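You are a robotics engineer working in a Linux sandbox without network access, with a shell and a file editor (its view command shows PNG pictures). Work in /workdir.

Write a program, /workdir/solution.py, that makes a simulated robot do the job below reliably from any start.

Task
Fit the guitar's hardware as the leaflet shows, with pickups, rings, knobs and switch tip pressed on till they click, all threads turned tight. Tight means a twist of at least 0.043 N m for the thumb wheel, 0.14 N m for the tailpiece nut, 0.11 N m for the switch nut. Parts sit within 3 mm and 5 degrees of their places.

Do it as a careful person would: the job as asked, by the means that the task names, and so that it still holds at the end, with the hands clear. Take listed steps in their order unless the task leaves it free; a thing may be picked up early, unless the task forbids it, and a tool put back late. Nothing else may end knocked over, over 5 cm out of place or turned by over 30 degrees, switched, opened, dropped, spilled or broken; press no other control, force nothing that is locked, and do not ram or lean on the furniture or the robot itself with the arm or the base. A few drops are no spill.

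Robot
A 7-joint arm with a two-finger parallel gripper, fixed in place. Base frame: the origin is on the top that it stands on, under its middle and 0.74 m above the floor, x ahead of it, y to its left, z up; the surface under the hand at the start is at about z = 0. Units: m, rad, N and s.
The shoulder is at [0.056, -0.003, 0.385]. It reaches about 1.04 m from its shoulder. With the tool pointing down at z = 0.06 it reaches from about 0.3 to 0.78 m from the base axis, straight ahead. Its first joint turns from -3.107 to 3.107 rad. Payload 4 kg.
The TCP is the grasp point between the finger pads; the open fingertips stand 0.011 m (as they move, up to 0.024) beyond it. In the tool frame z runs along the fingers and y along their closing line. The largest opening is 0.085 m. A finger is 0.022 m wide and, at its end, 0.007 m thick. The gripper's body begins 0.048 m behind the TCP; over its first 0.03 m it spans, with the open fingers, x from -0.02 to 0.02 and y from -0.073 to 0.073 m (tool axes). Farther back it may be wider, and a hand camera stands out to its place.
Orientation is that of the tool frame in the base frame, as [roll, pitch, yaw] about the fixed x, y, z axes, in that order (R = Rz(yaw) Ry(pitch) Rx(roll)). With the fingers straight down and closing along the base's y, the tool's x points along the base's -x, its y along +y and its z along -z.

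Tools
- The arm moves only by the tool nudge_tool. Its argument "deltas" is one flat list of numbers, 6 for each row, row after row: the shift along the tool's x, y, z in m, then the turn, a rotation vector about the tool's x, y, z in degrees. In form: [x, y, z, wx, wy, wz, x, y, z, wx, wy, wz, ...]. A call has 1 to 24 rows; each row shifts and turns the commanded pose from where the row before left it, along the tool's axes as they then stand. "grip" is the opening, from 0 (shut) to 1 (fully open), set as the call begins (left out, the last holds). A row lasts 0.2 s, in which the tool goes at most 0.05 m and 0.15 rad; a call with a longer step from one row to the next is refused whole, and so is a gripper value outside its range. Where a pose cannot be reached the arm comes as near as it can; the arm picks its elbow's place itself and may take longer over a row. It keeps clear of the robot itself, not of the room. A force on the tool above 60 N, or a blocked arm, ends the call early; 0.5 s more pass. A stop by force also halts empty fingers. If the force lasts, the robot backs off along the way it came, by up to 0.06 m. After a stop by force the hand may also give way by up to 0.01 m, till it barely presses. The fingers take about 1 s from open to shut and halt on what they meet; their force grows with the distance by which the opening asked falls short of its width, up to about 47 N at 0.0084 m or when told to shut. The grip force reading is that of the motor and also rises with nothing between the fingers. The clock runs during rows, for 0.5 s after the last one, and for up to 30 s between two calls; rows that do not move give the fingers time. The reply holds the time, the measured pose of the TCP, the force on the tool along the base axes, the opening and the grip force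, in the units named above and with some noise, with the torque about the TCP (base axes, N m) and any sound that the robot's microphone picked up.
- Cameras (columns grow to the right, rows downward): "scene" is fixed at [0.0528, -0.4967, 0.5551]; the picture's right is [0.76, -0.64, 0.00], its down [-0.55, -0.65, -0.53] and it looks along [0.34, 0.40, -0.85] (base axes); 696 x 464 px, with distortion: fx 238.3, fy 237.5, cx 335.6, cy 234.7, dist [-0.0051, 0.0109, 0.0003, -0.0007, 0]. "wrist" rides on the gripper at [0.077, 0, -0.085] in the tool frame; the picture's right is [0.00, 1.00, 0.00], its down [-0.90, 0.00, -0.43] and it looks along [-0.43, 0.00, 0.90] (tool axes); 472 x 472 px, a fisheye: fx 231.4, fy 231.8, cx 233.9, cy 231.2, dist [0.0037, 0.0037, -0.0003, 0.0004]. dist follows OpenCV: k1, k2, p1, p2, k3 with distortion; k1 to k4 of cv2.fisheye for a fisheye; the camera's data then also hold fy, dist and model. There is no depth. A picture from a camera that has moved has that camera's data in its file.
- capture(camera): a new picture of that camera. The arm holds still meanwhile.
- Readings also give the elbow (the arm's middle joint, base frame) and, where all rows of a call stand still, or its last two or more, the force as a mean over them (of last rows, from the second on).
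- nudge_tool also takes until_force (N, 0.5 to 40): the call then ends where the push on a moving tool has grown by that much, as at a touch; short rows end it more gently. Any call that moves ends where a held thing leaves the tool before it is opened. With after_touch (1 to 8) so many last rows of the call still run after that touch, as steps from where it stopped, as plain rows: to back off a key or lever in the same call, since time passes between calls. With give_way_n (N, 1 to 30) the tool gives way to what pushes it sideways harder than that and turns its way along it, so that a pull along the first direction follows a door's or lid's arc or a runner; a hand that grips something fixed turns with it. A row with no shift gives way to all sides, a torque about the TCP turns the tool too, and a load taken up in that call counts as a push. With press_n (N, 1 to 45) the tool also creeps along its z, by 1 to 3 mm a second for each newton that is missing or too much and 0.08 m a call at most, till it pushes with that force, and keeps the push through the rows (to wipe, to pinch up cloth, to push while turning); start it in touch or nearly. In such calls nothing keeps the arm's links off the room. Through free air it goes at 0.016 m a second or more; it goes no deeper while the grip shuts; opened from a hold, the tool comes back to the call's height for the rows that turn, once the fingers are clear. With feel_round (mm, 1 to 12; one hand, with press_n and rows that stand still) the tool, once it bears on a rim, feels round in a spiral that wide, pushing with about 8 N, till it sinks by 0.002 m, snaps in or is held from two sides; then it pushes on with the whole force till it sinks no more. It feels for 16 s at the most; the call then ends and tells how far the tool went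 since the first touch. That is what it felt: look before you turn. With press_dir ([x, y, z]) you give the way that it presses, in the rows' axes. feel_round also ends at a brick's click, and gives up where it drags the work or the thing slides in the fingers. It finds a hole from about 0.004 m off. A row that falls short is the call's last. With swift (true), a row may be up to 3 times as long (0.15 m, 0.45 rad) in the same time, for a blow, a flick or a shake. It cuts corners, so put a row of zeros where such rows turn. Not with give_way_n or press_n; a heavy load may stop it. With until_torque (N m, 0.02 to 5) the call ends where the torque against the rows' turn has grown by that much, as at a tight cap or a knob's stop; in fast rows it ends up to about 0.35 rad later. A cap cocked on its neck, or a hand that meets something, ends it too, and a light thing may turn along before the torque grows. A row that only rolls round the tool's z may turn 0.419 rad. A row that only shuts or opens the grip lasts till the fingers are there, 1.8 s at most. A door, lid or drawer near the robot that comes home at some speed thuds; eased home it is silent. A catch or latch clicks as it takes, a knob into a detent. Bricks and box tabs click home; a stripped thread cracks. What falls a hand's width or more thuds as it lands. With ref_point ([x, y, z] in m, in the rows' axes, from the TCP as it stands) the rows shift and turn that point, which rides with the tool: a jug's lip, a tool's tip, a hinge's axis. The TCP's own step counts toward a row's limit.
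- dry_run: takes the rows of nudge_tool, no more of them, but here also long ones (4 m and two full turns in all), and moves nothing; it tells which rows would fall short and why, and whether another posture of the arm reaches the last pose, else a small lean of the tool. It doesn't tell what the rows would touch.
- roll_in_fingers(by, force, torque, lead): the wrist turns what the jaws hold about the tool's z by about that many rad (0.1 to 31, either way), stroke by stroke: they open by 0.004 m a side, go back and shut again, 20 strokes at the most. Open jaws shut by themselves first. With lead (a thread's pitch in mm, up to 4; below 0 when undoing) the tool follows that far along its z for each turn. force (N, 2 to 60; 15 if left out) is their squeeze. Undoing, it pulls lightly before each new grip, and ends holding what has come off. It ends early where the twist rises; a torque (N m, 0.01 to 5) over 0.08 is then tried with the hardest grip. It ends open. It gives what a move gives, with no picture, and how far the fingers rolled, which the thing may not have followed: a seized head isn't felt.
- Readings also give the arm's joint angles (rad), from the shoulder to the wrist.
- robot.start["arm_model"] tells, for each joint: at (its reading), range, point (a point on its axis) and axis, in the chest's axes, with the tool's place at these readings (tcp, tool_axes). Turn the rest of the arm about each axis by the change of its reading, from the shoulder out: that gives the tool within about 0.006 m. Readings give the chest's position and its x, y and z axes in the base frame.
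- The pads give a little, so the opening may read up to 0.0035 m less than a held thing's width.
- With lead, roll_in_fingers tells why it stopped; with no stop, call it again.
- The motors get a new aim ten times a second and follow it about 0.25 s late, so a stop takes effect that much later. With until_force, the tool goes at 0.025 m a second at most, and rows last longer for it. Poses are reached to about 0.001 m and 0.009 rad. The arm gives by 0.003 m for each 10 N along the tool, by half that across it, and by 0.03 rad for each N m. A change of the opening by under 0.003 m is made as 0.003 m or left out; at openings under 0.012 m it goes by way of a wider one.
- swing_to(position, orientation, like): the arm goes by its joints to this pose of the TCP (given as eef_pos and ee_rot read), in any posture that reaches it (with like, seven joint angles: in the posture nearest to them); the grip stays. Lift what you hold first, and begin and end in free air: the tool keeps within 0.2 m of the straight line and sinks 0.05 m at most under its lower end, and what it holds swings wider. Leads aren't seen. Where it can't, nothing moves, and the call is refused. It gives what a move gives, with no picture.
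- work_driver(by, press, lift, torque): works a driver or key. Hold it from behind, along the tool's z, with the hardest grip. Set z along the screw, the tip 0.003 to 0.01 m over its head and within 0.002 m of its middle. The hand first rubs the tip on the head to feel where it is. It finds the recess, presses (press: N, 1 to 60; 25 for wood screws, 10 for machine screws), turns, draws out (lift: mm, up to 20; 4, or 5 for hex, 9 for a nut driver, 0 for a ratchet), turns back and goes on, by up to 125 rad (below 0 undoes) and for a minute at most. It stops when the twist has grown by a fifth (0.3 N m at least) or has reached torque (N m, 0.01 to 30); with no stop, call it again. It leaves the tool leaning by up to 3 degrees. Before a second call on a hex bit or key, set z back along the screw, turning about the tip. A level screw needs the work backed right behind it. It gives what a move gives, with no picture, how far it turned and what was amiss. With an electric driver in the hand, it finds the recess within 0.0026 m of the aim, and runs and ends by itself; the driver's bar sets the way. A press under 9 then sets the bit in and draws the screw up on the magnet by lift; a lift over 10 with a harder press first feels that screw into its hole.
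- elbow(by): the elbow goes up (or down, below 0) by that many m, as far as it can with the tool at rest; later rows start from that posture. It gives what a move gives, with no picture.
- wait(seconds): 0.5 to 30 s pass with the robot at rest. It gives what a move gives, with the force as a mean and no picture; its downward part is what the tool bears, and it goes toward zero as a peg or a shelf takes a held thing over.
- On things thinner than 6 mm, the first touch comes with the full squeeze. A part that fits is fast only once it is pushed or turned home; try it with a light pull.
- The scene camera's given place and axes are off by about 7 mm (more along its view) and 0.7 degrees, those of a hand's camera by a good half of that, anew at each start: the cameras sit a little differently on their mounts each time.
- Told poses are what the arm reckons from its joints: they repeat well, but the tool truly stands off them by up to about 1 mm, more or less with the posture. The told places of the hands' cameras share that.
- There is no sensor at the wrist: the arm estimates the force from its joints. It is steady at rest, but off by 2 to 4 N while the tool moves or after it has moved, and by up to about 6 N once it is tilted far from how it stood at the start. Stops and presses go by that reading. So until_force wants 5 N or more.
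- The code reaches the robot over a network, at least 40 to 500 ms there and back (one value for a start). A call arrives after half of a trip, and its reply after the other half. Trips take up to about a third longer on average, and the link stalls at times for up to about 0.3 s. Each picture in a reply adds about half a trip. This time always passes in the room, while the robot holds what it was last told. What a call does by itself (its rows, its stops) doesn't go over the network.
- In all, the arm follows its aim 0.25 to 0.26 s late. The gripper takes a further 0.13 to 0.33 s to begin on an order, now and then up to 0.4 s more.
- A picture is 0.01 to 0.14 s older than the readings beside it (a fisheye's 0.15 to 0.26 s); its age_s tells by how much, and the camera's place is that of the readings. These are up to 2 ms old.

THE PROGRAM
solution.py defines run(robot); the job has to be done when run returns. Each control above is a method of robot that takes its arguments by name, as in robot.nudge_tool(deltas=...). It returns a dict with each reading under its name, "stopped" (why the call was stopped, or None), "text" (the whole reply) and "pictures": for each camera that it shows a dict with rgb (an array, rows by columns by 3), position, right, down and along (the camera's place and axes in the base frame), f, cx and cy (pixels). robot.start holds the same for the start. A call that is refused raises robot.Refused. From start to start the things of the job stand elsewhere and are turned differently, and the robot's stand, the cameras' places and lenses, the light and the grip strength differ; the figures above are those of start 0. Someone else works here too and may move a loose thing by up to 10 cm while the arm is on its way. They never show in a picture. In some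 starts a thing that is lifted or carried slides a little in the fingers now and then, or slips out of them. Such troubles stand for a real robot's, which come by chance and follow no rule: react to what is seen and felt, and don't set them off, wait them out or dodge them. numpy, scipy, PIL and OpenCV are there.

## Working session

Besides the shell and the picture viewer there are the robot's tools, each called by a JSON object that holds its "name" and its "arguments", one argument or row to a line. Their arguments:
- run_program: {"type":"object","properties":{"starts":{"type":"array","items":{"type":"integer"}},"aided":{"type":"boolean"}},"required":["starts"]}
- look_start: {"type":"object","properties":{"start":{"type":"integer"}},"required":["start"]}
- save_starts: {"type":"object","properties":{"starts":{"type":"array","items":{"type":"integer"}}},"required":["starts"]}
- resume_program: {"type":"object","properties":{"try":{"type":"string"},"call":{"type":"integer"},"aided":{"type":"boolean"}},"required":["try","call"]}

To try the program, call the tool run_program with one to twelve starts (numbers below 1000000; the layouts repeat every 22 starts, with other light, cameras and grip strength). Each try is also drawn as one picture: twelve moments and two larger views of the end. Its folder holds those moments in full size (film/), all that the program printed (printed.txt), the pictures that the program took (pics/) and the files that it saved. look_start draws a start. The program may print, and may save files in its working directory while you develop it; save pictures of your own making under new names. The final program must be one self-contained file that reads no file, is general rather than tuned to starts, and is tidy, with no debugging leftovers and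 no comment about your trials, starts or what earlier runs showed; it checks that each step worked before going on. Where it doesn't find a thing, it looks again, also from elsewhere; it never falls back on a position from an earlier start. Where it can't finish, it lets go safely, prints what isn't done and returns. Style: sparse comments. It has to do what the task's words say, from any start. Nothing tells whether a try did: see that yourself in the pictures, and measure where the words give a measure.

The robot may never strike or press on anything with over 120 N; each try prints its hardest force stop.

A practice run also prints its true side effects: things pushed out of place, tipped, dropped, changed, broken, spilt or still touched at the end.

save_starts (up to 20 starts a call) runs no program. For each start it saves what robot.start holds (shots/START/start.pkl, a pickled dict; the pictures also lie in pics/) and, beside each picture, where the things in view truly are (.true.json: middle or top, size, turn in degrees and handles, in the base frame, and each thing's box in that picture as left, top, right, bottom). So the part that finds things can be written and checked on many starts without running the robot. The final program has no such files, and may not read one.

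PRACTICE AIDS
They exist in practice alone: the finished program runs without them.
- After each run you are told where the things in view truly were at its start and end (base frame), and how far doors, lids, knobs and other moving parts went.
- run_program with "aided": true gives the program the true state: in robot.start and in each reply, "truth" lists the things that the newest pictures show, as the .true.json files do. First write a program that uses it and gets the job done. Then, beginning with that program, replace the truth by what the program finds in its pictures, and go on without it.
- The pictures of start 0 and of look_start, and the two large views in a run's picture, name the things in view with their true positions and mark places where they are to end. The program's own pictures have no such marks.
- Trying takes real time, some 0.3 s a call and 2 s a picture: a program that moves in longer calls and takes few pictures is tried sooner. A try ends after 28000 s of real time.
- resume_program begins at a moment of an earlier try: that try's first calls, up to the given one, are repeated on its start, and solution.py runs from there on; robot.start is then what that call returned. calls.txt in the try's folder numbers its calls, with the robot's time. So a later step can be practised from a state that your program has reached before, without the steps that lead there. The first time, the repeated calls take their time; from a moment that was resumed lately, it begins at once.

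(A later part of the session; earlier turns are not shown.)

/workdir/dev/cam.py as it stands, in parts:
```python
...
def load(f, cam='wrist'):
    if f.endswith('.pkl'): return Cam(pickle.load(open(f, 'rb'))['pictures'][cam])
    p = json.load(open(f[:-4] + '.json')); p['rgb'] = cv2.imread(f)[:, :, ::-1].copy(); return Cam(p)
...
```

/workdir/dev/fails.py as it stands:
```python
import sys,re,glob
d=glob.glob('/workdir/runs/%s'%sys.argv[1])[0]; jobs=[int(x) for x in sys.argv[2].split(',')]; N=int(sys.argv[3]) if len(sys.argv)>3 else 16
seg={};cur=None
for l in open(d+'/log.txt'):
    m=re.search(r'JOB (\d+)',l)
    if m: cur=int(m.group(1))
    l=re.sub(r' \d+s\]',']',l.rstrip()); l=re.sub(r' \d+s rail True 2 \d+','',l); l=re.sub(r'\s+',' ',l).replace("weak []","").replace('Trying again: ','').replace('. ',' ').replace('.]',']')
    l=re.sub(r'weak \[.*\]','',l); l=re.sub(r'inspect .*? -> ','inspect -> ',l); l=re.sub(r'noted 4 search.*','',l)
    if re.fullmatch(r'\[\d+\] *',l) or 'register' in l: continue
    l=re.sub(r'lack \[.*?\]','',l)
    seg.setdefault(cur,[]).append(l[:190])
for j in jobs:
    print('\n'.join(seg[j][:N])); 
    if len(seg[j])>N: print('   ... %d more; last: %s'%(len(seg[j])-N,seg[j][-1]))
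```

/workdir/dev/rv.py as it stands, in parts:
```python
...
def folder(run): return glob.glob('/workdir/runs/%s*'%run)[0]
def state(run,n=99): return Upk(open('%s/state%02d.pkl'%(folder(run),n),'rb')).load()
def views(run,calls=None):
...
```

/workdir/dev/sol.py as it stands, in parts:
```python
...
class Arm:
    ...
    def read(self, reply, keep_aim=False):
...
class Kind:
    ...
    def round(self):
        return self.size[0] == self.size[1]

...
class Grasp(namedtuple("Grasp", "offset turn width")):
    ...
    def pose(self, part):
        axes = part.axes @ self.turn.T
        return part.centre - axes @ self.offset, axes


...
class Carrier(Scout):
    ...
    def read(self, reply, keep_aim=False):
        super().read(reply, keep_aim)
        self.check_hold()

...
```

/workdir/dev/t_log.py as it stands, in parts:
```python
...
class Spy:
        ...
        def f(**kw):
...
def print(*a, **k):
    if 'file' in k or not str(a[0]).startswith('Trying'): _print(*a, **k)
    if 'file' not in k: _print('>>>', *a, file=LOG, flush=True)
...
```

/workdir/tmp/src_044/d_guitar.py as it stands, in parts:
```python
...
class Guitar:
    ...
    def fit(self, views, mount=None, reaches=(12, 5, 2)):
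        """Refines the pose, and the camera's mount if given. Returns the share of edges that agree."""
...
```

```bash
cd /workdir && cat src/d_guitar.py | sed -n 1,139p; cat > tmp/r8.py <<'E'
import sys; sys.path.insert(0,'dev')
from rv import *
import re
np.set_printoptions(suppress=True,precision=2,linewidth=200)
for run in sys.argv[1:]:
    d=folder(run); L=open(d+'/trace.txt').read().split('\n'); calls=[]; last=''
    for l in L:
        if 'capture' in l and 'check_guitar' in last and 'register' not in last: calls.append(int(l.split()[0]))
        last=l
    jobs={int(m.group(2)):int(m.group(1)) for m in re.finditer(r'\[(\d+) \d+s\] JOB (\d+)',open(d+'/log.txt').read())}
    calls=[c for c in calls if c<jobs[6]+10]
    V=views(run,set(calls)); st=state(run,0); g=st['room'].guitar; p0=g.pose.copy(); out=[]
    for c in calls:
        g.pose=p0.copy(); s=g.fit([V[c]],reaches=(5,2)); j=max(k for k in jobs if jobs[k]<=c)
        out.append('%d:%.2f(%.1f,%.1f)'%(j,np.degrees(g.pose[2]),*(g.pose-p0)[:2]))
    print(run,'%.2f'%np.degrees(p0[2]),' '.join(out))
E
python tmp/r8.py 044_start52 044_start46 044_start51 043_start25 043_start26 043_start27 043_start41
```

```text
# The guitar's own frame: origin in the neck cavity, x across the body, y toward the tail.
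TOP = 43.2
OUTLINE = vec((-36, -69), (-74, -71), (-104, -54), (-112, -13), (-106, 26), (-111, 62), (-128, 99),
              (-140, 136), (-149, 174), (-148, 211), (-139, 248), (-112, 279), (-79, 296), (-42, 303),
              (1, 303), (38, 299), (74, 290), (109, 268), (133, 240), (145, 201), (143, 166), (132, 127),
              (116, 93), (107, 56), (108, 14), (119, -21), (125, -57), (107, -94), (71, -99), (34, -83))
EDGE_RADIUS = 4.0
PIVOT = 190.0  # where along the guitar it turns when its neck is pushed
CAVITY, CAVITIES = (71.5, 39.5), (0.0, 96.0)


def rectangle(length, width):
    return vec((-1, -1), (1, -1), (1, 1), (-1, 1)) * [length / 2, width / 2]


def spot_guitar(views):
    """The rough pose (x, y, yaw) of the blue body, or None."""
    step, points = 5.0, grid((250, 0), 900, 5.0, TOP)
    votes = np.full(points.shape[:2], -2, np.float32)
    for view in views:
        rgb, shown = view.plan(points)
        votes = np.maximum(votes, np.where(shown, np.clip((blueness(rgb) - 0.11) / 0.08, -1, 1), -2))
    votes[votes < -1] = 0
    best = 0.0, None
    for yaw in np.radians(np.arange(0, 360, 3)):
        def cells(shape):
            return np.round((shape @ spin(yaw)[:2, :2].T / step + 70) * 16).astype(np.int32)
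        body = cv2.fillPoly(np.zeros((141, 141), np.uint8), [cells(OUTLINE)], 1, shift=4)
        pattern = 2.0 * body - cv2.dilate(body, np.ones((11, 11)))
        for y in CAVITIES:
            cv2.fillPoly(pattern, [cells(rectangle(*CAVITY) + [0, y])], -4, shift=4)
        match = cv2.filter2D(votes, -1, pattern / np.abs(pattern).sum(), borderType=cv2.BORDER_CONSTANT)
        _, score, _, (column, row) = cv2.minMaxLoc(match)
        best = max(best, (score, (*points[row, column, :2], wrap(yaw))), key=first)
    return vec(*best[1]) if best[0] > 0.55 else None


def placed(pose, points):
    """Points of a frame at pose (x, y, yaw), in the base frame."""
    return points @ spin(pose[2]).T + [pose[0], pose[1], 0]


def unplaced(pose, points):
    return (points - at_height(pose, 0)) @ spin(pose[2])


def cavity_rims(cavities):
    """Points on the cavities' rims, with normals that point into the blue."""
    length, width = CAVITY
    rows = []
    for y in cavities:
        for s in (-1, 1):
            rows += [(t * length, y + s * width / 2, TOP, 0, s, 0) for t in np.linspace(-0.4, 0.4, 11)]
            rows += [(s * length / 2, y + t * width, TOP, s, 0, 0) for t in np.linspace(-0.35, 0.35, 7)]
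    return np.hsplit(np.array(rows).reshape(-1, 6), 2)


def blue_edges(view, points, normals, reach):
    """Where the blue begins near each point: indices, pixels and normals in the picture."""
    pixels = view.pixels(points)
    along = view.pixels(points + np.cross(normals, UP)) - pixels
    across = along[:, ::-1] * [1, -1] / np.linalg.norm(along, axis=1, keepdims=True)
    across *= np.sign(((view.pixels(points + normals) - pixels) * across).sum(1))[:, None]
    offsets = np.arange(-reach - 3, reach + 3.1, 0.5)
    rgb = view.sample(pixels[:, None] + offsets[:, None] * across[:, None])
    blue = rgb[..., 2] - rgb[..., 0]
    level = ndimage.uniform_filter1d(np.maximum(blue, 0), 4, axis=1)
    best = np.argmax(level[:, 9:-3] - 1.5 * level[:, 3:-9], axis=1) + 6
    window = np.take_along_axis(blue, best[:, None] + np.arange(-6, 7), 1)
    low, high = window[:, :2].mean(1), window[:, -2:].mean(1)
    share = (window[:, 1:-1] - low[:, None]) / np.maximum(high - low, 1)[:, None]
    found = pixels + (offsets[best] + 2.75 - share.sum(1) / 2)[:, None] * across
    good = np.flatnonzero((high > 22) & (low < 0.35 * high) & view.shows(found) & (rgb.max((1, 2)) < 250))
    return good, found[good], across[good]


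class Guitar:
    """Keeps track of the guitar's pose (x, y, yaw) by the edges of its blue top."""

    def __init__(self, pose):
        self.pose, self.cavities = pose, list(CAVITIES)
        curve = CubicSpline(np.arange(len(OUTLINE)), np.c_[OUTLINE, np.full(len(OUTLINE), TOP)])
        steps = np.arange(0.5, len(OUTLINE) - 1.5, 0.2)
        self.edge, self.inward = curve(steps), np.cross(curve(steps, 1), UP)
        self.inward /= np.linalg.norm(self.inward, axis=1, keepdims=True)

    def place(self, x, y, z=TOP):
        return placed(self.pose, vec(x, y, z))

    def local(self, points):
        return unplaced(self.pose, points)

    def skyline(self, view):
        """The rounded edge as this view sees it from over the body: indices and points."""
        sight = self.local(view.place) - self.edge
        angle = np.arctan2((sight * self.inward).sum(1), sight[:, 2])
        seen = np.flatnonzero((angle > 0.1) & (angle < 0.75))
        return seen, (self.edge + self.inward * EDGE_RADIUS * np.tan(angle / 2)[:, None])[seen]

    def fit(self, views, mount=None, reaches=(12, 5, 2)):
        """Refines the pose, and the camera's mount if given. Returns the share of edges that agree."""
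        share = 0.0
        for reach in reaches:
            sightings, expected = [], 0
            for view in views:
                points, normals = cavity_rims(self.cavities)
                if mount is None:
                    seen, skyline = self.skyline(view)
                    points, normals = np.r_[points, skyline], np.r_[normals, self.inward[seen]]
                expected += view.shows(view.pixels(placed(self.pose, points))).sum()
                good, pixels, across = blue_edges(view, placed(self.pose, points),
                                                  normals @ spin(self.pose[2]).T, reach)
                sightings.append((view, points[good], pixels, across))
            if sum(len(sighting[1]) for sighting in sightings) < 30:
                return 0.0

            def misses(state):
                for view in views if mount is not None else ():
                    view.remount(state[3:])
                return np.concatenate([((view.pixels(placed(state, points)) - pixels) * across).sum(1)
                                       for view, points, pixels, across in sightings])

            state = self.pose if mount is None else np.r_[self.pose, mount]
            state = least_squares(misses, state, loss="soft_l1", f_scale=0.3, x_scale="jac").x
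            self.pose, share = state[:3], (np.abs(misses(state)) < 0.8).sum() / expected
            if mount is not None:
                mount[:] = state[3:]
        return share

    def trace_edge(self, views):
        """Moves the stored edge onto the one that is seen."""
        shifts = [[] for _ in self.edge]
        for view in views:
            seen, skyline = self.skyline(view)
            good, pixels, _ = blue_edges(view, placed(self.pose, skyline),
                                         self.inward[seen] @ spin(self.pose[2]).T, 4)
            for index, gap in zip(seen[good], self.local(view.ground(pixels, TOP)) - skyline[good]):
                shifts[index].append(gap @ self.inward[index])
        self.edge += self.inward * vec(*(np.median(shift) if shift else 0 for shift in shifts))[:, None]
044_start52 -0.01 0:-0.00(-0.1,0.3) 0:0.03(-0.2,0.1) 1:0.02(-0.1,0.2) 1:0.01(-0.0,0.2) 1:0.03(-0.1,0.3) 2:0.04(-0.2,0.1) 2:0.03(-0.3,0.3) 2:0.01(-0.2,0.2) 3:0.02(-0.3,0.1) 3:0.03(-0.1,0.1) 3:0.03(-0.3,0.6) 3:-0.01(0.0,0.0) 4:1.59(2.1,4.9) 4:1.72(2.1,5.6) 5:1.62(2.2,5.3) 5:1.67(2.2,5.5) 6:1.38(1.9,5.3)
044_start46 0.01 0:0.04(-0.2,-0.2) 0:0.05(-0.1,-0.2) 1:0.05(0.0,-0.1) 1:0.04(-0.1,-0.3) 2:0.04(0.1,-0.0) 2:0.03(-0.1,-0.1) 2:0.02(0.1,-0.3) 3:0.06(0.2,-0.1) 3:0.02(0.1,-0.3) 4:0.06(0.1,-0.1) 4:0.05(-0.1,-0.3) 4:0.04(-0.0,-0.1) 5:0.05(-0.1,-0.1) 5:0.04(0.0,-0.1) 5:0.06(0.0,-0.2) 6:0.07(-0.0,0.1)
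044_start51 0.08 0:0.13(0.1,0.1) 0:0.13(0.0,-0.1) 1:0.10(0.1,0.1) 1:0.11(0.2,-0.3) 2:0.11(-0.1,-0.1) 2:0.12(0.3,-0.1) 2:0.09(0.1,-0.2) 3:0.08(-0.0,-0.0) 3:0.08(0.0,-0.1) 4:0.10(0.2,-0.1) 4:0.09(0.2,0.0) 4:0.11(-0.0,-0.1) 5:0.11(-0.1,-0.1) 5:0.12(0.3,-0.3) 5:0.09(0.0,-0.0) 5:0.13(0.1,-0.2) 5:0.12(0.1,-0.5) 5:0.12(0.4,-0.2) 6:0.12(0.2,-0.2)
043_start25 0.01 0:0.03(0.2,0.2) 0:-0.01(0.1,0.0) 1:-0.02(0.1,-0.0) 1:0.04(0.1,-0.2) 2:0.03(0.1,-0.1) 2:0.03(0.2,-0.1) 3:0.03(0.2,-0.1) 3:0.01(0.1,0.0) 4:0.01(0.2,0.0) 4:-0.28(-12.9,-0.7) 5:-0.27(-13.0,-0.8) 5:-0.28(-13.2,-0.4) 6:-0.27(-13.1,-0.3)
043_start26 -0.26 0:-0.34(0.0,-0.2) 0:-0.30(0.0,-0.0) 1:-0.30(-0.1,-0.0) 1:-0.32(-0.1,-0.4) 2:-0.34(0.1,-0.0) 2:-0.31(0.1,0.0) 3:-0.34(0.3,-0.2) 3:-0.34(-0.2,-0.1) 4:-0.33(0.1,0.0) 4:-0.36(0.1,-0.1) 5:-0.35(0.0,-0.0) 5:-0.37(0.2,-0.1) 6:-0.35(-0.0,-0.2)
043_start27 -0.08 0:-0.06(0.2,0.1) 0:-0.05(-0.0,0.0) 1:-0.04(0.2,0.3) 1:-0.02(-0.2,-0.1) 2:-0.03(0.0,-0.1) 2:-0.02(-0.2,0.2) 3:-0.04(0.0,0.3) 3:-0.03(-0.0,-0.0) 4:-0.07(-0.1,-0.0) 4:-0.08(0.0,0.1) 5:-0.08(-0.1,0.3) 5:-0.08(-0.0,-0.1) 6:-0.08(0.1,0.2)
043_start41 -0.01 0:0.02(-0.2,0.1) 0:0.05(-0.0,-0.0) 1:0.03(-0.2,-0.1) 1:0.05(-0.0,-0.2) 2:0.06(0.0,-0.0) 2:0.07(-0.1,-0.1) 3:0.06(0.2,-0.2) 3:0.02(-0.1,-0.1) 4:0.04(0.1,-0.1) 4:0.03(-0.0,-0.0) 5:0.07(-0.0,-0.2) 5:0.06(-0.1,-0.2) 6:0.04(-0.1,-0.1)
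```

```bash
cd /workdir && python dev/fails.py 044_start44 0 40; echo; python dev/fails.py 044_start58 1 40; echo; python dev/fails.py 044_start58 2 22
```

```text
[126] JOB 0 thumb wheel
[152] inspect -> thumb wheel 1.00 [-135 -156 19] t0 err [ 0 -0.7 0 ] dyaw 0 tilt 0
[152] pick [90 20.6] w 19 30
[168] DROP u 0.83 at [ 39 151 105]
>>> the thumb wheel left the fingers
[190] found ['thumb wheel 0.71 [ 21 138 46] t0*'] truth []
[205] inspect -> thumb wheel 1.00 [ 21 138 46] t0*
[205] pick [-165 10.3] w 19 30
[221] put on [-150 10.2]
[232] touch 3.7 home 3.8 [-149.8 5.5]
[253] touch 4.0 home 3.8 [-150 5.7]
[261] roll False
[270] roll False
[279] roll False
[288] roll False
[297] roll False
[306] roll False
>>> the thumb wheel is not tight
[330] inspect -> thumb wheel 1.00 [ 37 150 49] t180* err [ 0.2 -0.7 -0.8] dyaw 0 tilt 180
[330] pick [-150 25.8] w 19 30
[345] put down thumb wheel 1.00 [ 50 410 3] t180* [-127.6 25.9]
[363] inspect -> thumb wheel 1.00 [-135 -206 19] t0
[363] pick [-255 15.5] w 19 30
[380] put on [-150 15.5]
[391] touch 7.1 home 3.8 [-149.9 5.9]
[432] touch 4.0 home 3.8 [-150 5.9]
[453] touch 3.9 home 3.8 [-149.8 5.7]
[461] roll True

[502] JOB 1 thumb wheel
[527] inspect -> thumb wheel 1.00 [ 71 411 3] t180* err [0.9 0.4 0 ] dyaw 0 tilt 180
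[527] pick [-135 25.8] w 19 30
[544] put down thumb wheel 1.00 [ 70 410 3] t180* [-133.5 25.8]
[565] inspect -> thumb wheel 1.00 [ 71 409 3] t180*
[565] pick [-135 25.8] w 19 30
[581] put down thumb wheel 1.00 [ 70 410 3] t180* [-133.4 25.8]
[602] inspect -> thumb wheel 1.00 [ 71 410 3] t180* err [1.1 0.6 0 ] dyaw 0 tilt 180
[602] pick [-135 25.8] w 19 30
>>> the fingers missed the thumb wheel
[633] found ['thumb wheel 0.75 [138 385 3] t180*'] truth [([137, 385, 3], 180), ([36, 150, 50], 0)]
[653] inspect -> thumb wheel 1.00 [138 385 3] t180* err [ 0.7 -0.2 0 ] dyaw 0 tilt 180
[653] pick [-120 25.8] w 19 30
>>> the fingers did not pass the thumb wheel
[683] found ['thumb wheel 0.73 [137 385 3] t0*'] truth [([137, 385, 3], 180), ([36, 150, 50], 0)]
[703] inspect -> thumb wheel 1.00 [138 385 3] t0* err [ 0.7 -0.3 0 ] dyaw 0 tilt 180
[703] pick [-105 15.5] w 19 30
[725] put on [-164.9 15.7]
[736] touch 3.9 home 3.8 [-165.1 15.3]
[764] touch 3.6 home 3.8 [-164.9 15.2]
[776] roll False
[785] roll False
[796] roll False
[808] roll False
[820] roll False
[830] roll False
>>> the thumb wheel is not tight
[860] inspect -> thumb wheel 1.00 [-37 149 50] t180* err [ 1.1 0.3 -0.5] dyaw 0 tilt 180
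[860] pick [-165 25.8] w 19 30
[877] put down thumb wheel 1.00 [ 50 410 3] t180* [-131.4 26 ]
[898] inspect -> thumb wheel 1.00 [ 50 410 3] t180*
[898] pick [-135 25.8] w 19 30
[917] put down thumb wheel 1.00 [ 50 410 3] t180* [-131.7 25.8]
[938] inspect -> thumb wheel 1.00 [ 51 409 3] t180* err [0.8 0.3 0 ] dyaw 0 tilt 180
[938] pick [-135 25.8] w 19 30
[953] put down thumb wheel 1.00 [ 50 410 3] t180* [-131.5 25.8]
[974] inspect -> thumb wheel 1.00 [ 50 409 3] t180*
[974] pick [-135 25.8] w 19 30
[989] put down thumb wheel 1.00 [ 50 410 3] t180* [-131.9 25.8]
[1010] inspect -> thumb wheel 1.00 [ 50 410 3] t180* err [0.4 0.5 0 ] dyaw 0 tilt 180
   ... 212 more; last: >>> FAILED 1 thumb wheel a step failed every time

[3963] JOB 2 tailpiece
[3982] inspect -> tailpiece 1.00 [ 165 -331 6] t0 err [ 0.7 -0.3 0 ] dyaw 0 tilt 0
[3982] pick [89 10.3] w 18 29
[3996] DROP u 0.20 at [108 125 124]
>>> the tailpiece left the fingers
[4018] found ['tailpiece 0.41 [ 47 166 50] t104*'] truth [([45, 165, 53], 143)]
[4024] touch None home -0.2 [-180.9 10.2]
>>> the tailpiece is not on its place
[4046] found ['tailpiece 0.50 [109 215 8] t13*'] truth [([45, 165, 53], 143)]
[4069] inspect -> tailpiece 1.00 [112 216 -2] t0* err [ 67 50.4 -54.8] dyaw 31 tilt 143
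[4069] drag tailpiece 1.00 [112 216 -2] t0* False tailpiece 1.00 [112 216 -2] t0* [-155.3 0.2]
[4142] noted 19 survey  
[4160] inspect -> None None
[4176] found ['tailpiece 0.32 [-113 275 12] t90*'] truth [([45, 165, 53], 143)]
[4202] inspect -> None None
[4219] found ['tailpiece 0.35 [-239 267 17] t93*'] truth [([45, 165, 53], 143)]
[4240] inspect -> None None
[4253] found ['tailpiece 0.28 [-171 187 9] t90*'] truth [([45, 165, 53], 143)]
[4273] inspect -> None None
[4287] found ['tailpiece 0.28 [-158 192 4] t95*'] truth [([45, 165, 53], 143)]
[4308] inspect -> None None
[4328] found ['tailpiece 0.32 [-184 229 38] t102*'] truth [([45, 165, 53], 143)]
   ... 14 more; last: >>> FAILED 2 tailpiece dev: one survey only
```

```bash
cd /workdir && python dev/fails.py 044_start54 5 30; echo; python dev/fails.py 044_start57 5 26; echo; python dev/fails.py 044_start60 5 36
```

```text
[934] JOB 5 bridge
[954] inspect -> bridge 1.00 [ 183 -341 6] t0 err [-0.2 0.3 0 ] dyaw -0 tilt 0
[954] pick [-259.1 10.3] w 14 25
[967] DROP u 0.65 at [ 201 -252 125]
>>> the bridge left the fingers
[987] found ['bridge 0.50 [ 178 -178 7] t90*'] truth [([180, -178, 7], 90)]
[1007] inspect -> bridge 1.00 [ 179 -178 7] t101* err [-0.9 -0.4 0.4] dyaw 1 tilt 90
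[1007] pick [-263.1 -0 ] w 12 26
[1029] put down bridge 1.00 [-306 -329 6] t0* [-251.2 -0.4]
[1052] inspect -> bridge 1.00 [-311 -329 10] t90* err [-1.6 0.1 2.7] dyaw -61 tilt 143
[1052] pick [-251.6 -0 ] w 12 23
>>> the fingers missed the bridge
[1085] found ['bridge 0.30 [-314 -330 7] t90*'] truth [([-312, -331, 7], 143)]
[1107] inspect -> bridge 1.00 [-313 -330 7] t90* err [-1.4 0.1 0 ] dyaw -0 tilt 143
[1107] pick [-72.3 -0 ] w 12 23
>>> the fingers missed the bridge
[1141] found ['bridge 0.31 [-320 -332 7] t90*'] truth [([-316, -332, 7], 143)]
[1162] inspect -> bridge 1.00 [-320 -333 7] t90* err [-3.7 -1.2 0 ] dyaw 28 tilt 143
[1171] drag bridge 1.00 [-320 -333 7] t90* True bridge 1.00 [-312 -333 7] t90* [89.9 -0.1]
[1193] inspect -> bridge 1.00 [-309 -332 6] t180* err [0.9 0.4 0 ] dyaw -1 tilt 180
[1193] pick [-253.7 25.8] w 14 25
[1213] put down bridge 1.00 [-193 -470 44] t90* [-178.8 -60.3]
[1229] inspect -> bridge 1.00 [-193 -471 44] t90* err [1 0.4 0 ] dyaw -1 tilt 90
[1229] pick [-184.2 25.8] w 14 25
>>> the fingers missed the bridge
[1262] found ['bridge 0.17 [-127 -337 9] t37*'] truth [([-194, -471, 44], 90)]
[1283] inspect -> None None
[1297] found ['bridge 0.30 [ -18 -433 7] t90*'] truth [([-194, -471, 44], 90)]
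[1297] turn by 7.6
[1337] inspect -> None None
   ... 76 more; last: >>> FAILED 5 bridge dev: one survey only

[2225] JOB 5 bridge
[2244] inspect -> bridge 1.00 [197 -89 6] t0 err [1.3 0.4 0 ] dyaw 0 tilt 0
[2244] pick [-115.9 10.3] w 14 25
[2259] DROP u 0.35 at [ 35 133 125]
>>> the bridge left the fingers
[2281] found ['bridge 0.45 [ 19 138 45] t180*'] truth [([18, 137, 49], 0)]
[2299] inspect -> bridge 1.00 [ 19 137 46] t169* err [ 1.6 -0.5 -2.7] dyaw -0 tilt 0
[2299] pick [-165.4 25.8] w 14 27
[2321] put down bridge 1.00 [-173 -430 44] t90* [-175.9 -60.3]
[2321] turn by -11.2
[2346] turn by 1.6
[2382] inspect -> None None
[2396] found ['bridge 0.43 [-221 -434 6] t180*'] truth []
[2417] inspect -> bridge 1.00 [-221 -435 6] t180*
[2417] pick [ 5.2 25.8] w 14 25
[2436] put down bridge 1.00 [-153 -430 44] t90* [-173.6 -60.3]
[2453] inspect -> bridge 1.00 [-107 -426 6] t180*
[2453] pick [ 5.3 25.8] w 14 25
>>> swing_to was refused: it found no way there; nothing moved
[2473] put down bridge 1.00 [-193 -450 44] t90* [-178.5 -60.2]
[2494] inspect -> bridge 1.00 [-192 -450 44] t90* err [ 0.2 -1.2 0 ] dyaw -1 tilt 90
[2494] pick [-178.6 25.8] w 14 25
>>> the fingers missed the bridge
[2530] found ['bridge 0.20 [ -71 -313 28] t148*'] truth [([-192, -449, 44], 90)]
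[2551] inspect -> None None
[2565] found ['bridge 0.25 [ 22 -428 62] t90*'] truth [([-192, -449, 44], 90)]
   ... 55 more; last: >>> FAILED 5 bridge dev: one survey only

[916] JOB 5 bridge
[936] inspect -> bridge 1.00 [ 187 -175 6] t0 err [-0.4 0.4 0 ] dyaw -1 tilt 0
[936] pick [-252.5 10.3] w 14 25
[947] DROP u 0.33 at [ 185 -126 125]
>>> the bridge left the fingers
[967] found ['bridge 0.36 [242 -74 5] t98*'] truth [([177, -95, 8], 6)]
[973] touch None home 9.8 [-181.1 10.4]
>>> the bridge is not on its place
[994] found [] truth [([177, -95, 8], 6)]
[1014] inspect -> bridge 1.00 [247 -74 12] t117* err [70.4 21.5 3.8] dyaw -19 tilt 6
[1014] drag bridge 1.00 [247 -74 12] t117* False bridge 1.00 [247 -74 12] t117* [-188.4 0.3]
[1084] noted 18 survey  
[1110] inspect -> None None
[1126] found ['bridge 0.32 [-120 329 4] t76*'] truth [([177, -95, 8], 6)]
[1148] inspect -> None None
[1164] found ['bridge 0.25 [-161 202 7] t90*'] truth [([177, -95, 8], 6)]
[1182] inspect -> bridge 1.00 [-161 195 6] t80*
[1182] drag bridge 1.00 [-161 195 6] t80* False bridge 1.00 [-161 195 6] t80* [35 -7.1]
[1267] noted 23 survey  
[1289] inspect -> None None
[1303] found ['bridge 0.23 [221 83 7] t90*'] truth [([177, -95, 8], 6)]
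[1322] inspect -> None None
[1335] found ['bridge 0.25 [233 29 5] t86*'] truth [([177, -95, 8], 6)]
[1355] inspect -> None None
[1368] found ['bridge 0.38 [176 -94 6] t180*'] truth [([177, -95, 8], 6)]
[1389] inspect -> bridge 1.00 [177 -94 7] t0* err [ 0.3 1.6 -1 ] dyaw -0 tilt 6
[1389] pick [-252.4 -0 ] w 14 25
[1404] put down bridge 1.00 [ 130 -350 6] t0* [-225.5 -0.1]
[1425] inspect -> bridge 1.00 [ 130 -351 6] t0* err [-0.2 0.6 0 ] dyaw -0 tilt 0
[1425] pick [-225.5 10.3] w 14 25
[1443] put on [-180.9 10.2]
[1454] touch 17.9 home 9.8 [-181.2 8.4]
[1463] touch None home 9.8 [-180.9 10.5]
>>> the bridge is not on its place
[1495] found ['bridge 0.30 [38 81 27] t95*'] truth [([47, 158, 59], 0)]
[1519] inspect -> None None
   ... 33 more; last: >>> FAILED 5 bridge a step failed every time
```

```bash
cd /workdir && cat > tmp/r9.py <<'E'
import glob,re,collections
for d in sorted(glob.glob('runs/026_*')+glob.glob('runs/030_*')+glob.glob('runs/043_*')+glob.glob('runs/044_*')):
    try: L=open(d+'/log.txt').read().split('\n')
    except: continue
    T=open(d+'/trace.txt').read().split('\n')
    drops=[int(m.group(1)) for l in L for m in [re.match(r'\[(\d+) .*DROP',l)] if m]
    out=[]
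    for i,l in enumerate(L):
        if 'left the fingers' in l or 'slipped' in l:
            prev=next(x for x in L[i-1::-1] if x.startswith('['))
            if 'DROP' in prev: continue
            n=int(prev[1:].split()[0])
            # first call after n at which the grip force is gone
            k=next(j for j,t in enumerate(T) if t.startswith('%d '%n))
            j=next((j for j in range(k+1,len(T)) if 'free_hand' in T[j] or 'recover' in T[j]),None)
            nxt=next((x for x in L[i+1:i+4] if 'found' in x),'')
            print(d[5:],l.split('the ')[1][:22],'|',re.sub(r'\s+',' ',T[j-1])[:110] if j else '','|',re.sub(r'\s+',' ',nxt.split('found')[-1])[:100])
E
python tmp/r9.py | cut -c1-250
```

```text
030_start10 switch plate left  | 4078 9719 put_on>travel>swing swing 0 [ 348.7 -154.5 125. ] [-212.8 5.9] F [ 0.6 -1.1 4. ] w 27.3 0N ['stopped |  ['switch plate 0.64 [ 49. -61. 45.] t0*'] truth [([48, -60, 45], 0)]
030_start16 thumb wheel left  | 221 487 put_on>push nudge 4 {'press_n': 8, 'feel_round': 6} [338.9 120. 82. ] [-149.8 9.7] F [-0.7 0.8 0. ] w  |  ['thumb wheel 0.55 [ 37. 150. 55.] t6*'] truth [([37, 149, 53], 0), ([-135, -207, 19], 0)]
030_start16 thumb wheel left  | 267 587 fetch>pick>move nudge 6 [342.3 119.1 105.8] [-227.5 10.2] F [-1.4 0.3 -0.1] w 10.0 0N ['stopped in row |  ['thumb wheel 0.58 [ 36. 151. 55.] t9*'] truth [([35, 150, 53], 0), ([-135, -207, 19], 0)]
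030_start16 thumb wheel left  | 469 1014 fetch>pick>move nudge 6 [317. 237.2 103.3] [-134.8 2.4] F [-0.4 -0.1 -0.7] w 10.5 0N ['stops so far:  |  ['thumb wheel 0.37 [ 15. 266. 54.] t0*'] truth [([-110, 451, 3], 0), ([14, 265, 53], 0)]
030_start16 thumb wheel left  | 525 1121 fetch>pick>move nudge 6 [317.6 237.9 106.4] [-135. -0.1] F [-0.2 -0.2 0.9] w 10.5 0N ['stops so far:  |  ['thumb wheel 0.47 [ 13. 267. 54.] t0*'] truth [([-110, 451, 3], 0), ([13, 266, 53], 0)]
030_start16 thumb wheel left  | 582 1233 fetch>pick>move nudge 6 [316.2 237.9 108.4] [-135.1 -0.2] F [ 1.8 -3.2 -1.9] w 8.9 0N ['stops so far: |  [] truth [([-110, 451, 3], 0), ([15, 267, 53], 0)]
030_start18 tailpiece nut left  | 1902 fetch>put_down>travel>swing swing_to REFUSED it found no way there; nothing moved |  ['tailpiece nut 0.39 [-392. 445. 7.] t0*'] truth [([-392, 445, 7], 0), ([25, 204, 62], 0)]
030_start18 bridge left  | 2215 5128 fetch>pick>move nudge 6 [393.3 100.8 92.3] [-201.1 5.7] F [-0.3 1.8 -1.8] w 4.0 0N ['stopped in row  |  ['bridge 0.53 [89. 85. 47.] t98*'] truth [([87, 83, 49], 0)]
030_start18 black pickup left  | 2664 6088 fetch>put_down>travel>swing swing 0 [333. 537. 94.7] [-51.2 -48.1] F [-3.6 4.4 -1.9] w 61.2 0N ['sto |  ['black pickup 0.77 [ 87. 442. 13.] t180*'] truth [([86, 442, 13], 0), ([-14, -3, 42], 0)]
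030_start18 pickup ring left  | 2927 6729 fetch>pick>move nudge 6 [349.4 -49.4 101.3] [88.8 15.7] F [-0.6 2. -3.2] w 44.0 0N  |  ['pickup ring 0.67 [ 39. -67. 53.] t16*'] truth [([37, -67, 53], 15), ([-4, -376, 4], 0)]
030_start18 pickup ring left  | 3208 7463 fetch>pick>move nudge 6 [293.4 -46. 102.4] [-247.6 15.8] F [-2.5 1.2 -2.2] w 43.6 0N  |  ['pickup ring 0.30 [ -14. -129. 45.] t11*', 'pickup ring 0.26 [-134. -162. 2.] t0*'] truth [([32, -
030_start18 switch plate left  | 4556 10980 put_on>lower>move nudge 8 {'until_force': 6} [360.7 -33.1 81.3] [-194.9 7.4] F [-0.9 1.8 -0.4] w 35 |  ['switch plate 0.81 [ 144. -240. 2.] t0*'] truth [([143, -239, 2], 0)]
030_start18 switch plate left  | 4617 11096 put_on>push nudge 4 {'press_n': 8, 'feel_round': 3} [361.4 -35.5 84.7] [-194.6 6. ] F [-0.9 2.8 -1. |  ['switch plate 0.48 [ 52. -56. 57.] t42*'] truth [([51, -56, 56], 40)]
030_start9 pickup ring left  | 3293 7066 fetch>pick>move nudge 6 [280.3 74.2 81.4] [-160.1 31.7] F [-1.7 2. 0.5] w 43.3 0N ['stops so far: 1, |  ['pickup ring 0.45 [-1. 16. 54.] t16*'] truth []
030_start9 pickup ring left  | 3568 7726 fetch>pick>move nudge 6 [314.7 -58.3 104.5] [-221. 10.3] F [-1.3 -0.3 0.8] w 43.7 0N ['stops so far: |  ['pickup ring 0.47 [18. 21. 54.] t15*'] truth []
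043_start28 silver pickup left  | 1117 2447 put_on>travel>swing swing 0 [331.5 463.6 120.1] [-160.3 15. ] F [-2.3 -0.3 -1.3] w 29.3 0N ['stopped | 
043_start29 thumb wheel left  | 155 334 put_on>travel>swing swing 0 [349. -0.1 124.6] [-180.8 15.5] F [ 1.1 -1.3 -0.3] w 9.2 0N ['stopped: the | 
043_start38 pickup ring left  | 1110 2432 put_on>travel>swing swing 0 [ 395.8 -191.4 122.8] [-262.5 9.9] F [ 0.3 1.6 -2.9] w 42.3 0N ['stopped | 
043_start43 tailpiece nut left  | 699 1598 fetch>put_down>travel>swing swing 0 [ -33.3 -446.4 124.5] [-262.9 -3.6] F [ 1.4 -1.1 1.7] w 10.9 0N [ | 
043_start43 pickup ring left  | 1106 2448 put_on>travel>swing swing 0 [ 383.1 -202.4 120. ] [-246.6 8.9] F [1.4 0.9 4.4] w 43.2 0N ['stopped:  | 
044_start46 pickup ring left  | 1410 3675 fetch>pick>move nudge 6 [334.3 -23.2 102.4] [-188.4 10. ] F [ 0.2 -0.4 -1. ] w 43.6 0N  |  ['pickup ring 0.63 [35. 55. 47.] t0*'] truth [([51, 9, 47], 0), ([34, 55, 47], 0)]
044_start46 pickup ring left  | 1455 3805 fetch>pick>move nudge 6 [334.3 -23.3 102.1] [-188.2 10.3] F [ 3.4 -1. -2. ] w 43.9 0N  |  ['pickup ring 0.63 [35. 55. 47.] t0*'] truth [([51, 9, 47], 0), ([34, 55, 47], 0)]
044_start46 pickup ring left  | 1504 3957 fetch>pick>move nudge 6 [335. -23.1 102.4] [-188.2 10.4] F [0. 0.1 0.4] w 43.6 0N  |  ['pickup ring 0.72 [-21. 44. 47.] t0*'] truth [([51, 9, 47], 0), ([-22, 44, 48], 3)]
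044_start51 pickup ring left  | 1661 3607 fetch>pick>move nudge 6 [333.3 -7.3 102.4] [-200.9 10.3] F [ 0. 1.7 -0.8] w 43.2 0N  |  ['pickup ring 0.54 [25. 64. 55.] t15*'] truth [([33, 3, 47], 0), ([26, 64, 55], 15)]
044_start51 pickup ring left  | 1709 3727 fetch>pick>move nudge 6 [331.3 -15.4 100.6] [-200.4 10.1] F [ 0.2 2.2 -1.6] w 43.2 0N  |  ['pickup ring 0.55 [20. 57. 54.] t17*'] truth [([33, 3, 47], 0), ([20, 57, 54], 16)]
044_start51 pickup ring left  | 1836 4044 fetch>pick>move nudge 6 [314.9 -33.5 101.2] [-146.1 10.2] F [ 1.8 1.3 -2.9] w 43.2 0N  |  ['pickup ring 0.62 [15. 48. 47.] t0*'] truth [([33, 3, 47], 0), ([15, 48, 47], 0)]
044_start51 pickup ring left  | 1883 4161 fetch>pick>move nudge 6 [315.3 -33. 101.9] [-145.9 10.6] F [ 1.3 0.9 -2.8] w 43.2 0N  |  ['pickup ring 0.60 [21. 50. 47.] t0*'] truth [([33, 3, 47], 0), ([22, 50, 47], 0)]
044_start51 pickup ring left  | 1934 4287 fetch>pick>move nudge 6 [321. -31.3 101.6] [-146.5 10.6] F [ 1.7 0.9 -2. ] w 43.6 0N  |  ['pickup ring 0.62 [21. 50. 47.] t0*'] truth [([33, 3, 47], 0), ([22, 50, 47], 0)]
044_start51 pickup ring left  | 1989 4418 fetch>pick>move nudge 6 [321.4 -31.2 101.7] [-146.2 10.2] F [ 1.7 -1. -2.5] w 43.6 0N  |  ['pickup ring 0.61 [21. 50. 47.] t0*'] truth [([33, 3, 47], 0), ([22, 50, 47], 0)]
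044_start51 pickup ring left  | 2042 4559 fetch>pick>move nudge 6 [321.4 -31.4 102.3] [-146.6 10.4] F [ 1. 0.4 -2.6] w 44.0 0N  |  ['pickup ring 0.63 [21. 50. 47.] t0*'] truth [([33, 3, 47], 0), ([22, 50, 47], 0)]
044_start51 pickup ring left  | 2095 4692 fetch>pick>move nudge 6 [321. -31.2 101.9] [-146.5 10.6] F [ 1.2 -0.8 -1.3] w 44.0 0N  | 
044_start54 tailpiece left  | 429 1071 put_on>travel>swing swing 0 [ 510.8 -243.3 123.7] [78.1 6.2] F [1.7 3.6 0.6] w 8.3 0N ['stopped: the  |  ['tailpiece 0.57 [ 203. -180. 6.] t0*'] truth [([202, -180, 6], 0)]
044_start54 tailpiece left  | 481 1191 put_on>travel>move nudge 4 [ 505.2 -261.6 124.8] [80.4 5.7] F [-0.5 -2.1 1. ] w 8.3 0N ['stopped in r |  ['tailpiece 0.54 [ 189. -175. 6.] t0*'] truth [([188, -175, 6], 180)]
044_start54 tailpiece nut left  | 768 1923 fetch>pick>move nudge 6 [ 38. -460.2 58.8] [89.7 10.4] F [ 0.8 0.6 -1. ] w 10.9 0N ['stopped in row 6 |  ['tailpiece nut 0.46 [-263. -382. 6.] t0*'] truth [([41, 202, 62], 0), ([-263, -382, 7], 0)]
044_start54 black pickup left  | 2867 7149 put_on>travel>move nudge 3 [270.8 407.8 124.6] [-137.7 10.1] F [ 1.7 0.4 -0.6] w 27.2 0N ['stopped i |  ['black pickup 0.54 [-28. 483. 13.] t0*'] truth [([-28, 483, 13], 0), ([-3, 3, 42], 0)]
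044_start54 pickup ring left  | 3077 7609 fetch>pick>move nudge 6 [ 354.1 -407. 59. ] [-263. 10.3] F [ 1.7 1. -1.8] w 41.6 0N ['stopped in row |  ['pickup ring 0.76 [ 49. -332. 4.] t0*'] truth [([-16, 3, 47], 0), ([49, -332, 4], 0)]
044_start58 thumb wheel left  | 1100 2149 fetch>put_down>travel>move nudge 4 [356.4 332.3 124.9] [-135.2 26. ] F [-1.5 -1.5 -1.2] w 10.4 0N [' |  ['thumb wheel 0.72 [ 45. 415. 3.] t0*'] truth []
044_start58 thumb wheel left  | 2231 4288 fetch>put_down>travel>move nudge 4 [375.4 311.1 125.6] [-134.9 25.6] F [-0.8 -1.6 -1.8] w 16.8 1N  |  ['thumb wheel 0.72 [ 68. 391. 3.] t0*'] truth []
044_start58 thumb wheel left  | 2445 4728 fetch>put_down>lower>move nudge 13 {'until_force': 6} [214.7 353. 38.9] [-113.6 26. ] F [-2.2 -2.5 0 |  ['thumb wheel 0.53 [-91. 428. 3.] t0*'] truth []
044_start58 thumb wheel left  | 3961 7595 fetch>put_down>travel>move nudge 4 [375.8 312.6 125.1] [-134.9 25.9] F [-2.4 -2. 0. ] w 10.0 0N ['st | 
044_start58 silver pickup left  | 6120 12661 fetch>pick>move nudge 6 [287.7 413.5 71.2] [-71.3 5.5] F [ 1.9 -0.6 -2.2] w 29.2 0N ['stopped in ro |  ['silver pickup 0.58 [-16. 496. 10.] t0*'] truth [([-207, 396, 13], 0), ([-17, 496, 13], 0)]
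044_start60 pickup ring left  | 2370 5525 fetch>pick>move nudge 6 [368.1 -24.8 99.8] [-231.2 5.6] F [ 1.2 -0.1 1.1] w 43.6 0N ['hardest press  |  ['pickup ring 0.60 [69. 9. 54.] t17*'] truth [([71, 9, 54], 16), ([20, -249, 4], 0)]
044_start60 pickup ring left  | 2412 5632 fetch>pick>move nudge 6 [372.9 -20.4 100.7] [-226.8 5.6] F [ 1.8 -0.4 1. ] w 43.9 0N ['hardest press |  ['pickup ring 0.61 [72. 14. 54.] t18*'] truth [([74, 14, 54], 16), ([20, -249, 4], 0)]
044_start60 pickup ring left  | 2456 5743 fetch>pick>move nudge 6 [376.1 -15.8 99.8] [-223.3 5.6] F [-0.1 0.9 0.7] w 43.6 0N ['hardest press o |  ['pickup ring 0.64 [76. 20. 54.] t18*'] truth [([77, 20, 54], 16), ([20, -249, 4], 0)]
044_start61 tailpiece left  | 456 1012 put_on>travel>move nudge 4 [ 481.2 -349.1 106.2] [87.9 2.4] F [ 0.6 1. -0.9] w 8.8 0N ['stopped in ro |  ['tailpiece 0.57 [ 174. -371. 6.] t0*'] truth [([175, -372, 6], 0)]
044_start61 tailpiece nut left  | 622 1368 fetch>pick>move nudge 6 [ 113.7 -346.6 58.8] [-254.9 5.8] F [-0.2 -0.9 -0.3] w 10.8 0N ['stopped in r |  ['tailpiece nut 0.52 [-195. -367. 7.] t0*'] truth [([-39, -228, 7], 0), ([-195, -367, 7], 0)]
044_start61 bridge left  | 1015 2320 fetch>pick>move nudge 6 [ 490. -210.9 57.5] [-251. 5.5] F [-1.6 0.5 0. ] w 5.2 0N ['stopped in row 6 |  ['bridge 0.51 [ 185. -229. 6.] t0*'] truth [([185, -230, 6], 0)]
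```

```bash
cd /workdir && cat > tmp/r10.py <<'E'
import glob,pickle,sys,numpy as np
for d in sorted(glob.glob('runs/%s_*'%sys.argv[1])):
    S=pickle.load(open(d+'/shots.pkl','rb')); seen={}
    for s in S[-40:]:
        for t in s[-1]:
            if t.get('tilt',0)>4 and t['centre'][2]>.035 and 'tilt' in t and not t['name'].startswith(('guitar l','guitar pl','electric')): seen[t['name']]=(s[0],np.round(np.array(t['centre'])*1000).tolist(),t['tilt'])
    print(d[5:],S[-1][0],seen)
print(S[-1][-1][0])
E
python tmp/r10.py 044; python dev/fails.py 044_start54 2 30; python dev/fails.py 044_start51 9 12;  python dev/fails.py 044_start51 8 30
```

```text
044_start44 8096 {'guitar bridge': (8096, [283.0, 127.0, 57.0], 5)}
044_start45 3099 {'switch nut': (3099, [363.0, -33.0, 51.0], 180)}
044_start46 2232 {}
044_start51 3071 {}
044_start52 2431 {}
044_start54 4294 {'guitar tailpiece': (4294, [299.0, 123.0, 49.0], 180), 'switch plate': (4294, [373.0, -129.0, 45.0], 180)}
044_start57 5145 {'guitar bridge': (5145, [111.0, -527.0, 44.0], 90), 'guitar tailpiece': (5145, [298.0, 128.0, 49.0], 180), 'volume knob': (4861, [201.0, 68.0, 60.0], 23)}
044_start58 7521 {'guitar bridge': (7521, [298.0, 76.0, 57.0], 5), 'guitar tailpiece': (7521, [349.0, 89.0, 49.0], 180), 'switch tip': (7496, [286.0, -603.0, 52.0], 90)}
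044_start60 3633 {'guitar tailpiece': (3633, [299.0, 175.0, 49.0], 180), 'tone knob': (3452, [229.0, -89.0, 51.0], 180)}
044_start61 2769 {'volume knob': (2564, [182.0, 160.0, 60.0], 16)}
{'name': 'guitar bridge', 'centre': [0.287, 0.17, 0.059], 'size': [0.014, 0.088, 0.012], 'yaw': 89.0, 'tilt': 0, 'foot_top_z': [0.053, 0.065]}
[396] JOB 2 tailpiece
[416] inspect -> tailpiece 1.00 [ 203 -191 6] t0 err [ 0.7 -0.1 0 ] dyaw -1 tilt 0
[416] pick [73.4 5.7] w 18 29
>>> the tailpiece left the fingers
[449] found ['tailpiece 0.57 [ 203 -180 6] t0*'] truth [([202, -180, 6], 0)]
[469] inspect -> tailpiece 1.00 [ 203 -180 6] t0* err [ 0.5 -0 0 ] dyaw 0 tilt 0
[469] pick [80.3 5.7] w 18 29
>>> the tailpiece left the fingers
[501] found ['tailpiece 0.54 [ 189 -175 6] t0*'] truth [([188, -175, 6], 180)]
[521] inspect -> tailpiece 1.00 [ 189 -175 6] t0* err [ 0.6 -0.2 0 ] dyaw -0 tilt 180
[521] pick [-145.4 5.7] w 18 29
[539] put on [-180.2 5.6]
[550] touch -0.2 home -0.2 [-90.3 10.4]
[1553] JOB 9 pickup ring
[1558] turn by 11.0
[1595] inspect -> pickup ring 1.00 [ -31 -230 4] t0 err [0.5 0.2 0 ] dyaw 0 tilt 0
[1595] pick [74.3 10.3] w 47 58
[1607] DROP u 0.68 at [ 23 69 125]
>>> the pickup ring left the fingers
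[1629] found ['pickup ring 0.55 [27 74 56] t15*'] truth [([33, 3, 47], 0), ([27, 74, 56], 15)]
[1648] inspect -> pickup ring 1.00 [27 73 58] t21* err [ 0.6 -0.7 1.6] dyaw -0 tilt 15
[1648] pick [-201 10.3] w 47 85
>>> the pickup ring left the fingers
[1682] found ['pickup ring 0.54 [25 64 55] t15*'] truth [([33, 3, 47], 0), ([26, 64, 55], 15)]
[1700] inspect -> pickup ring 1.00 [26 64 55] t19* err [ 0.1 -0.3 0.4] dyaw -0 tilt 15
   ... 33 more; last: >>> FAILED 9 pickup ring a step failed every time
[1491] JOB 8 pickup ring
[1511] inspect -> pickup ring 1.00 [ 100 -191 4] t0 err [0.5 0.1 0 ] dyaw 0 tilt 0
[1511] pick [88 10.3] w 47 58
[1528] put on [-180 10.2]
[1541] touch 1.1 home -0.2 [89.9 15.4]
[1552] touch 0.3 home -0.2 [-270 15.3] clicked
```

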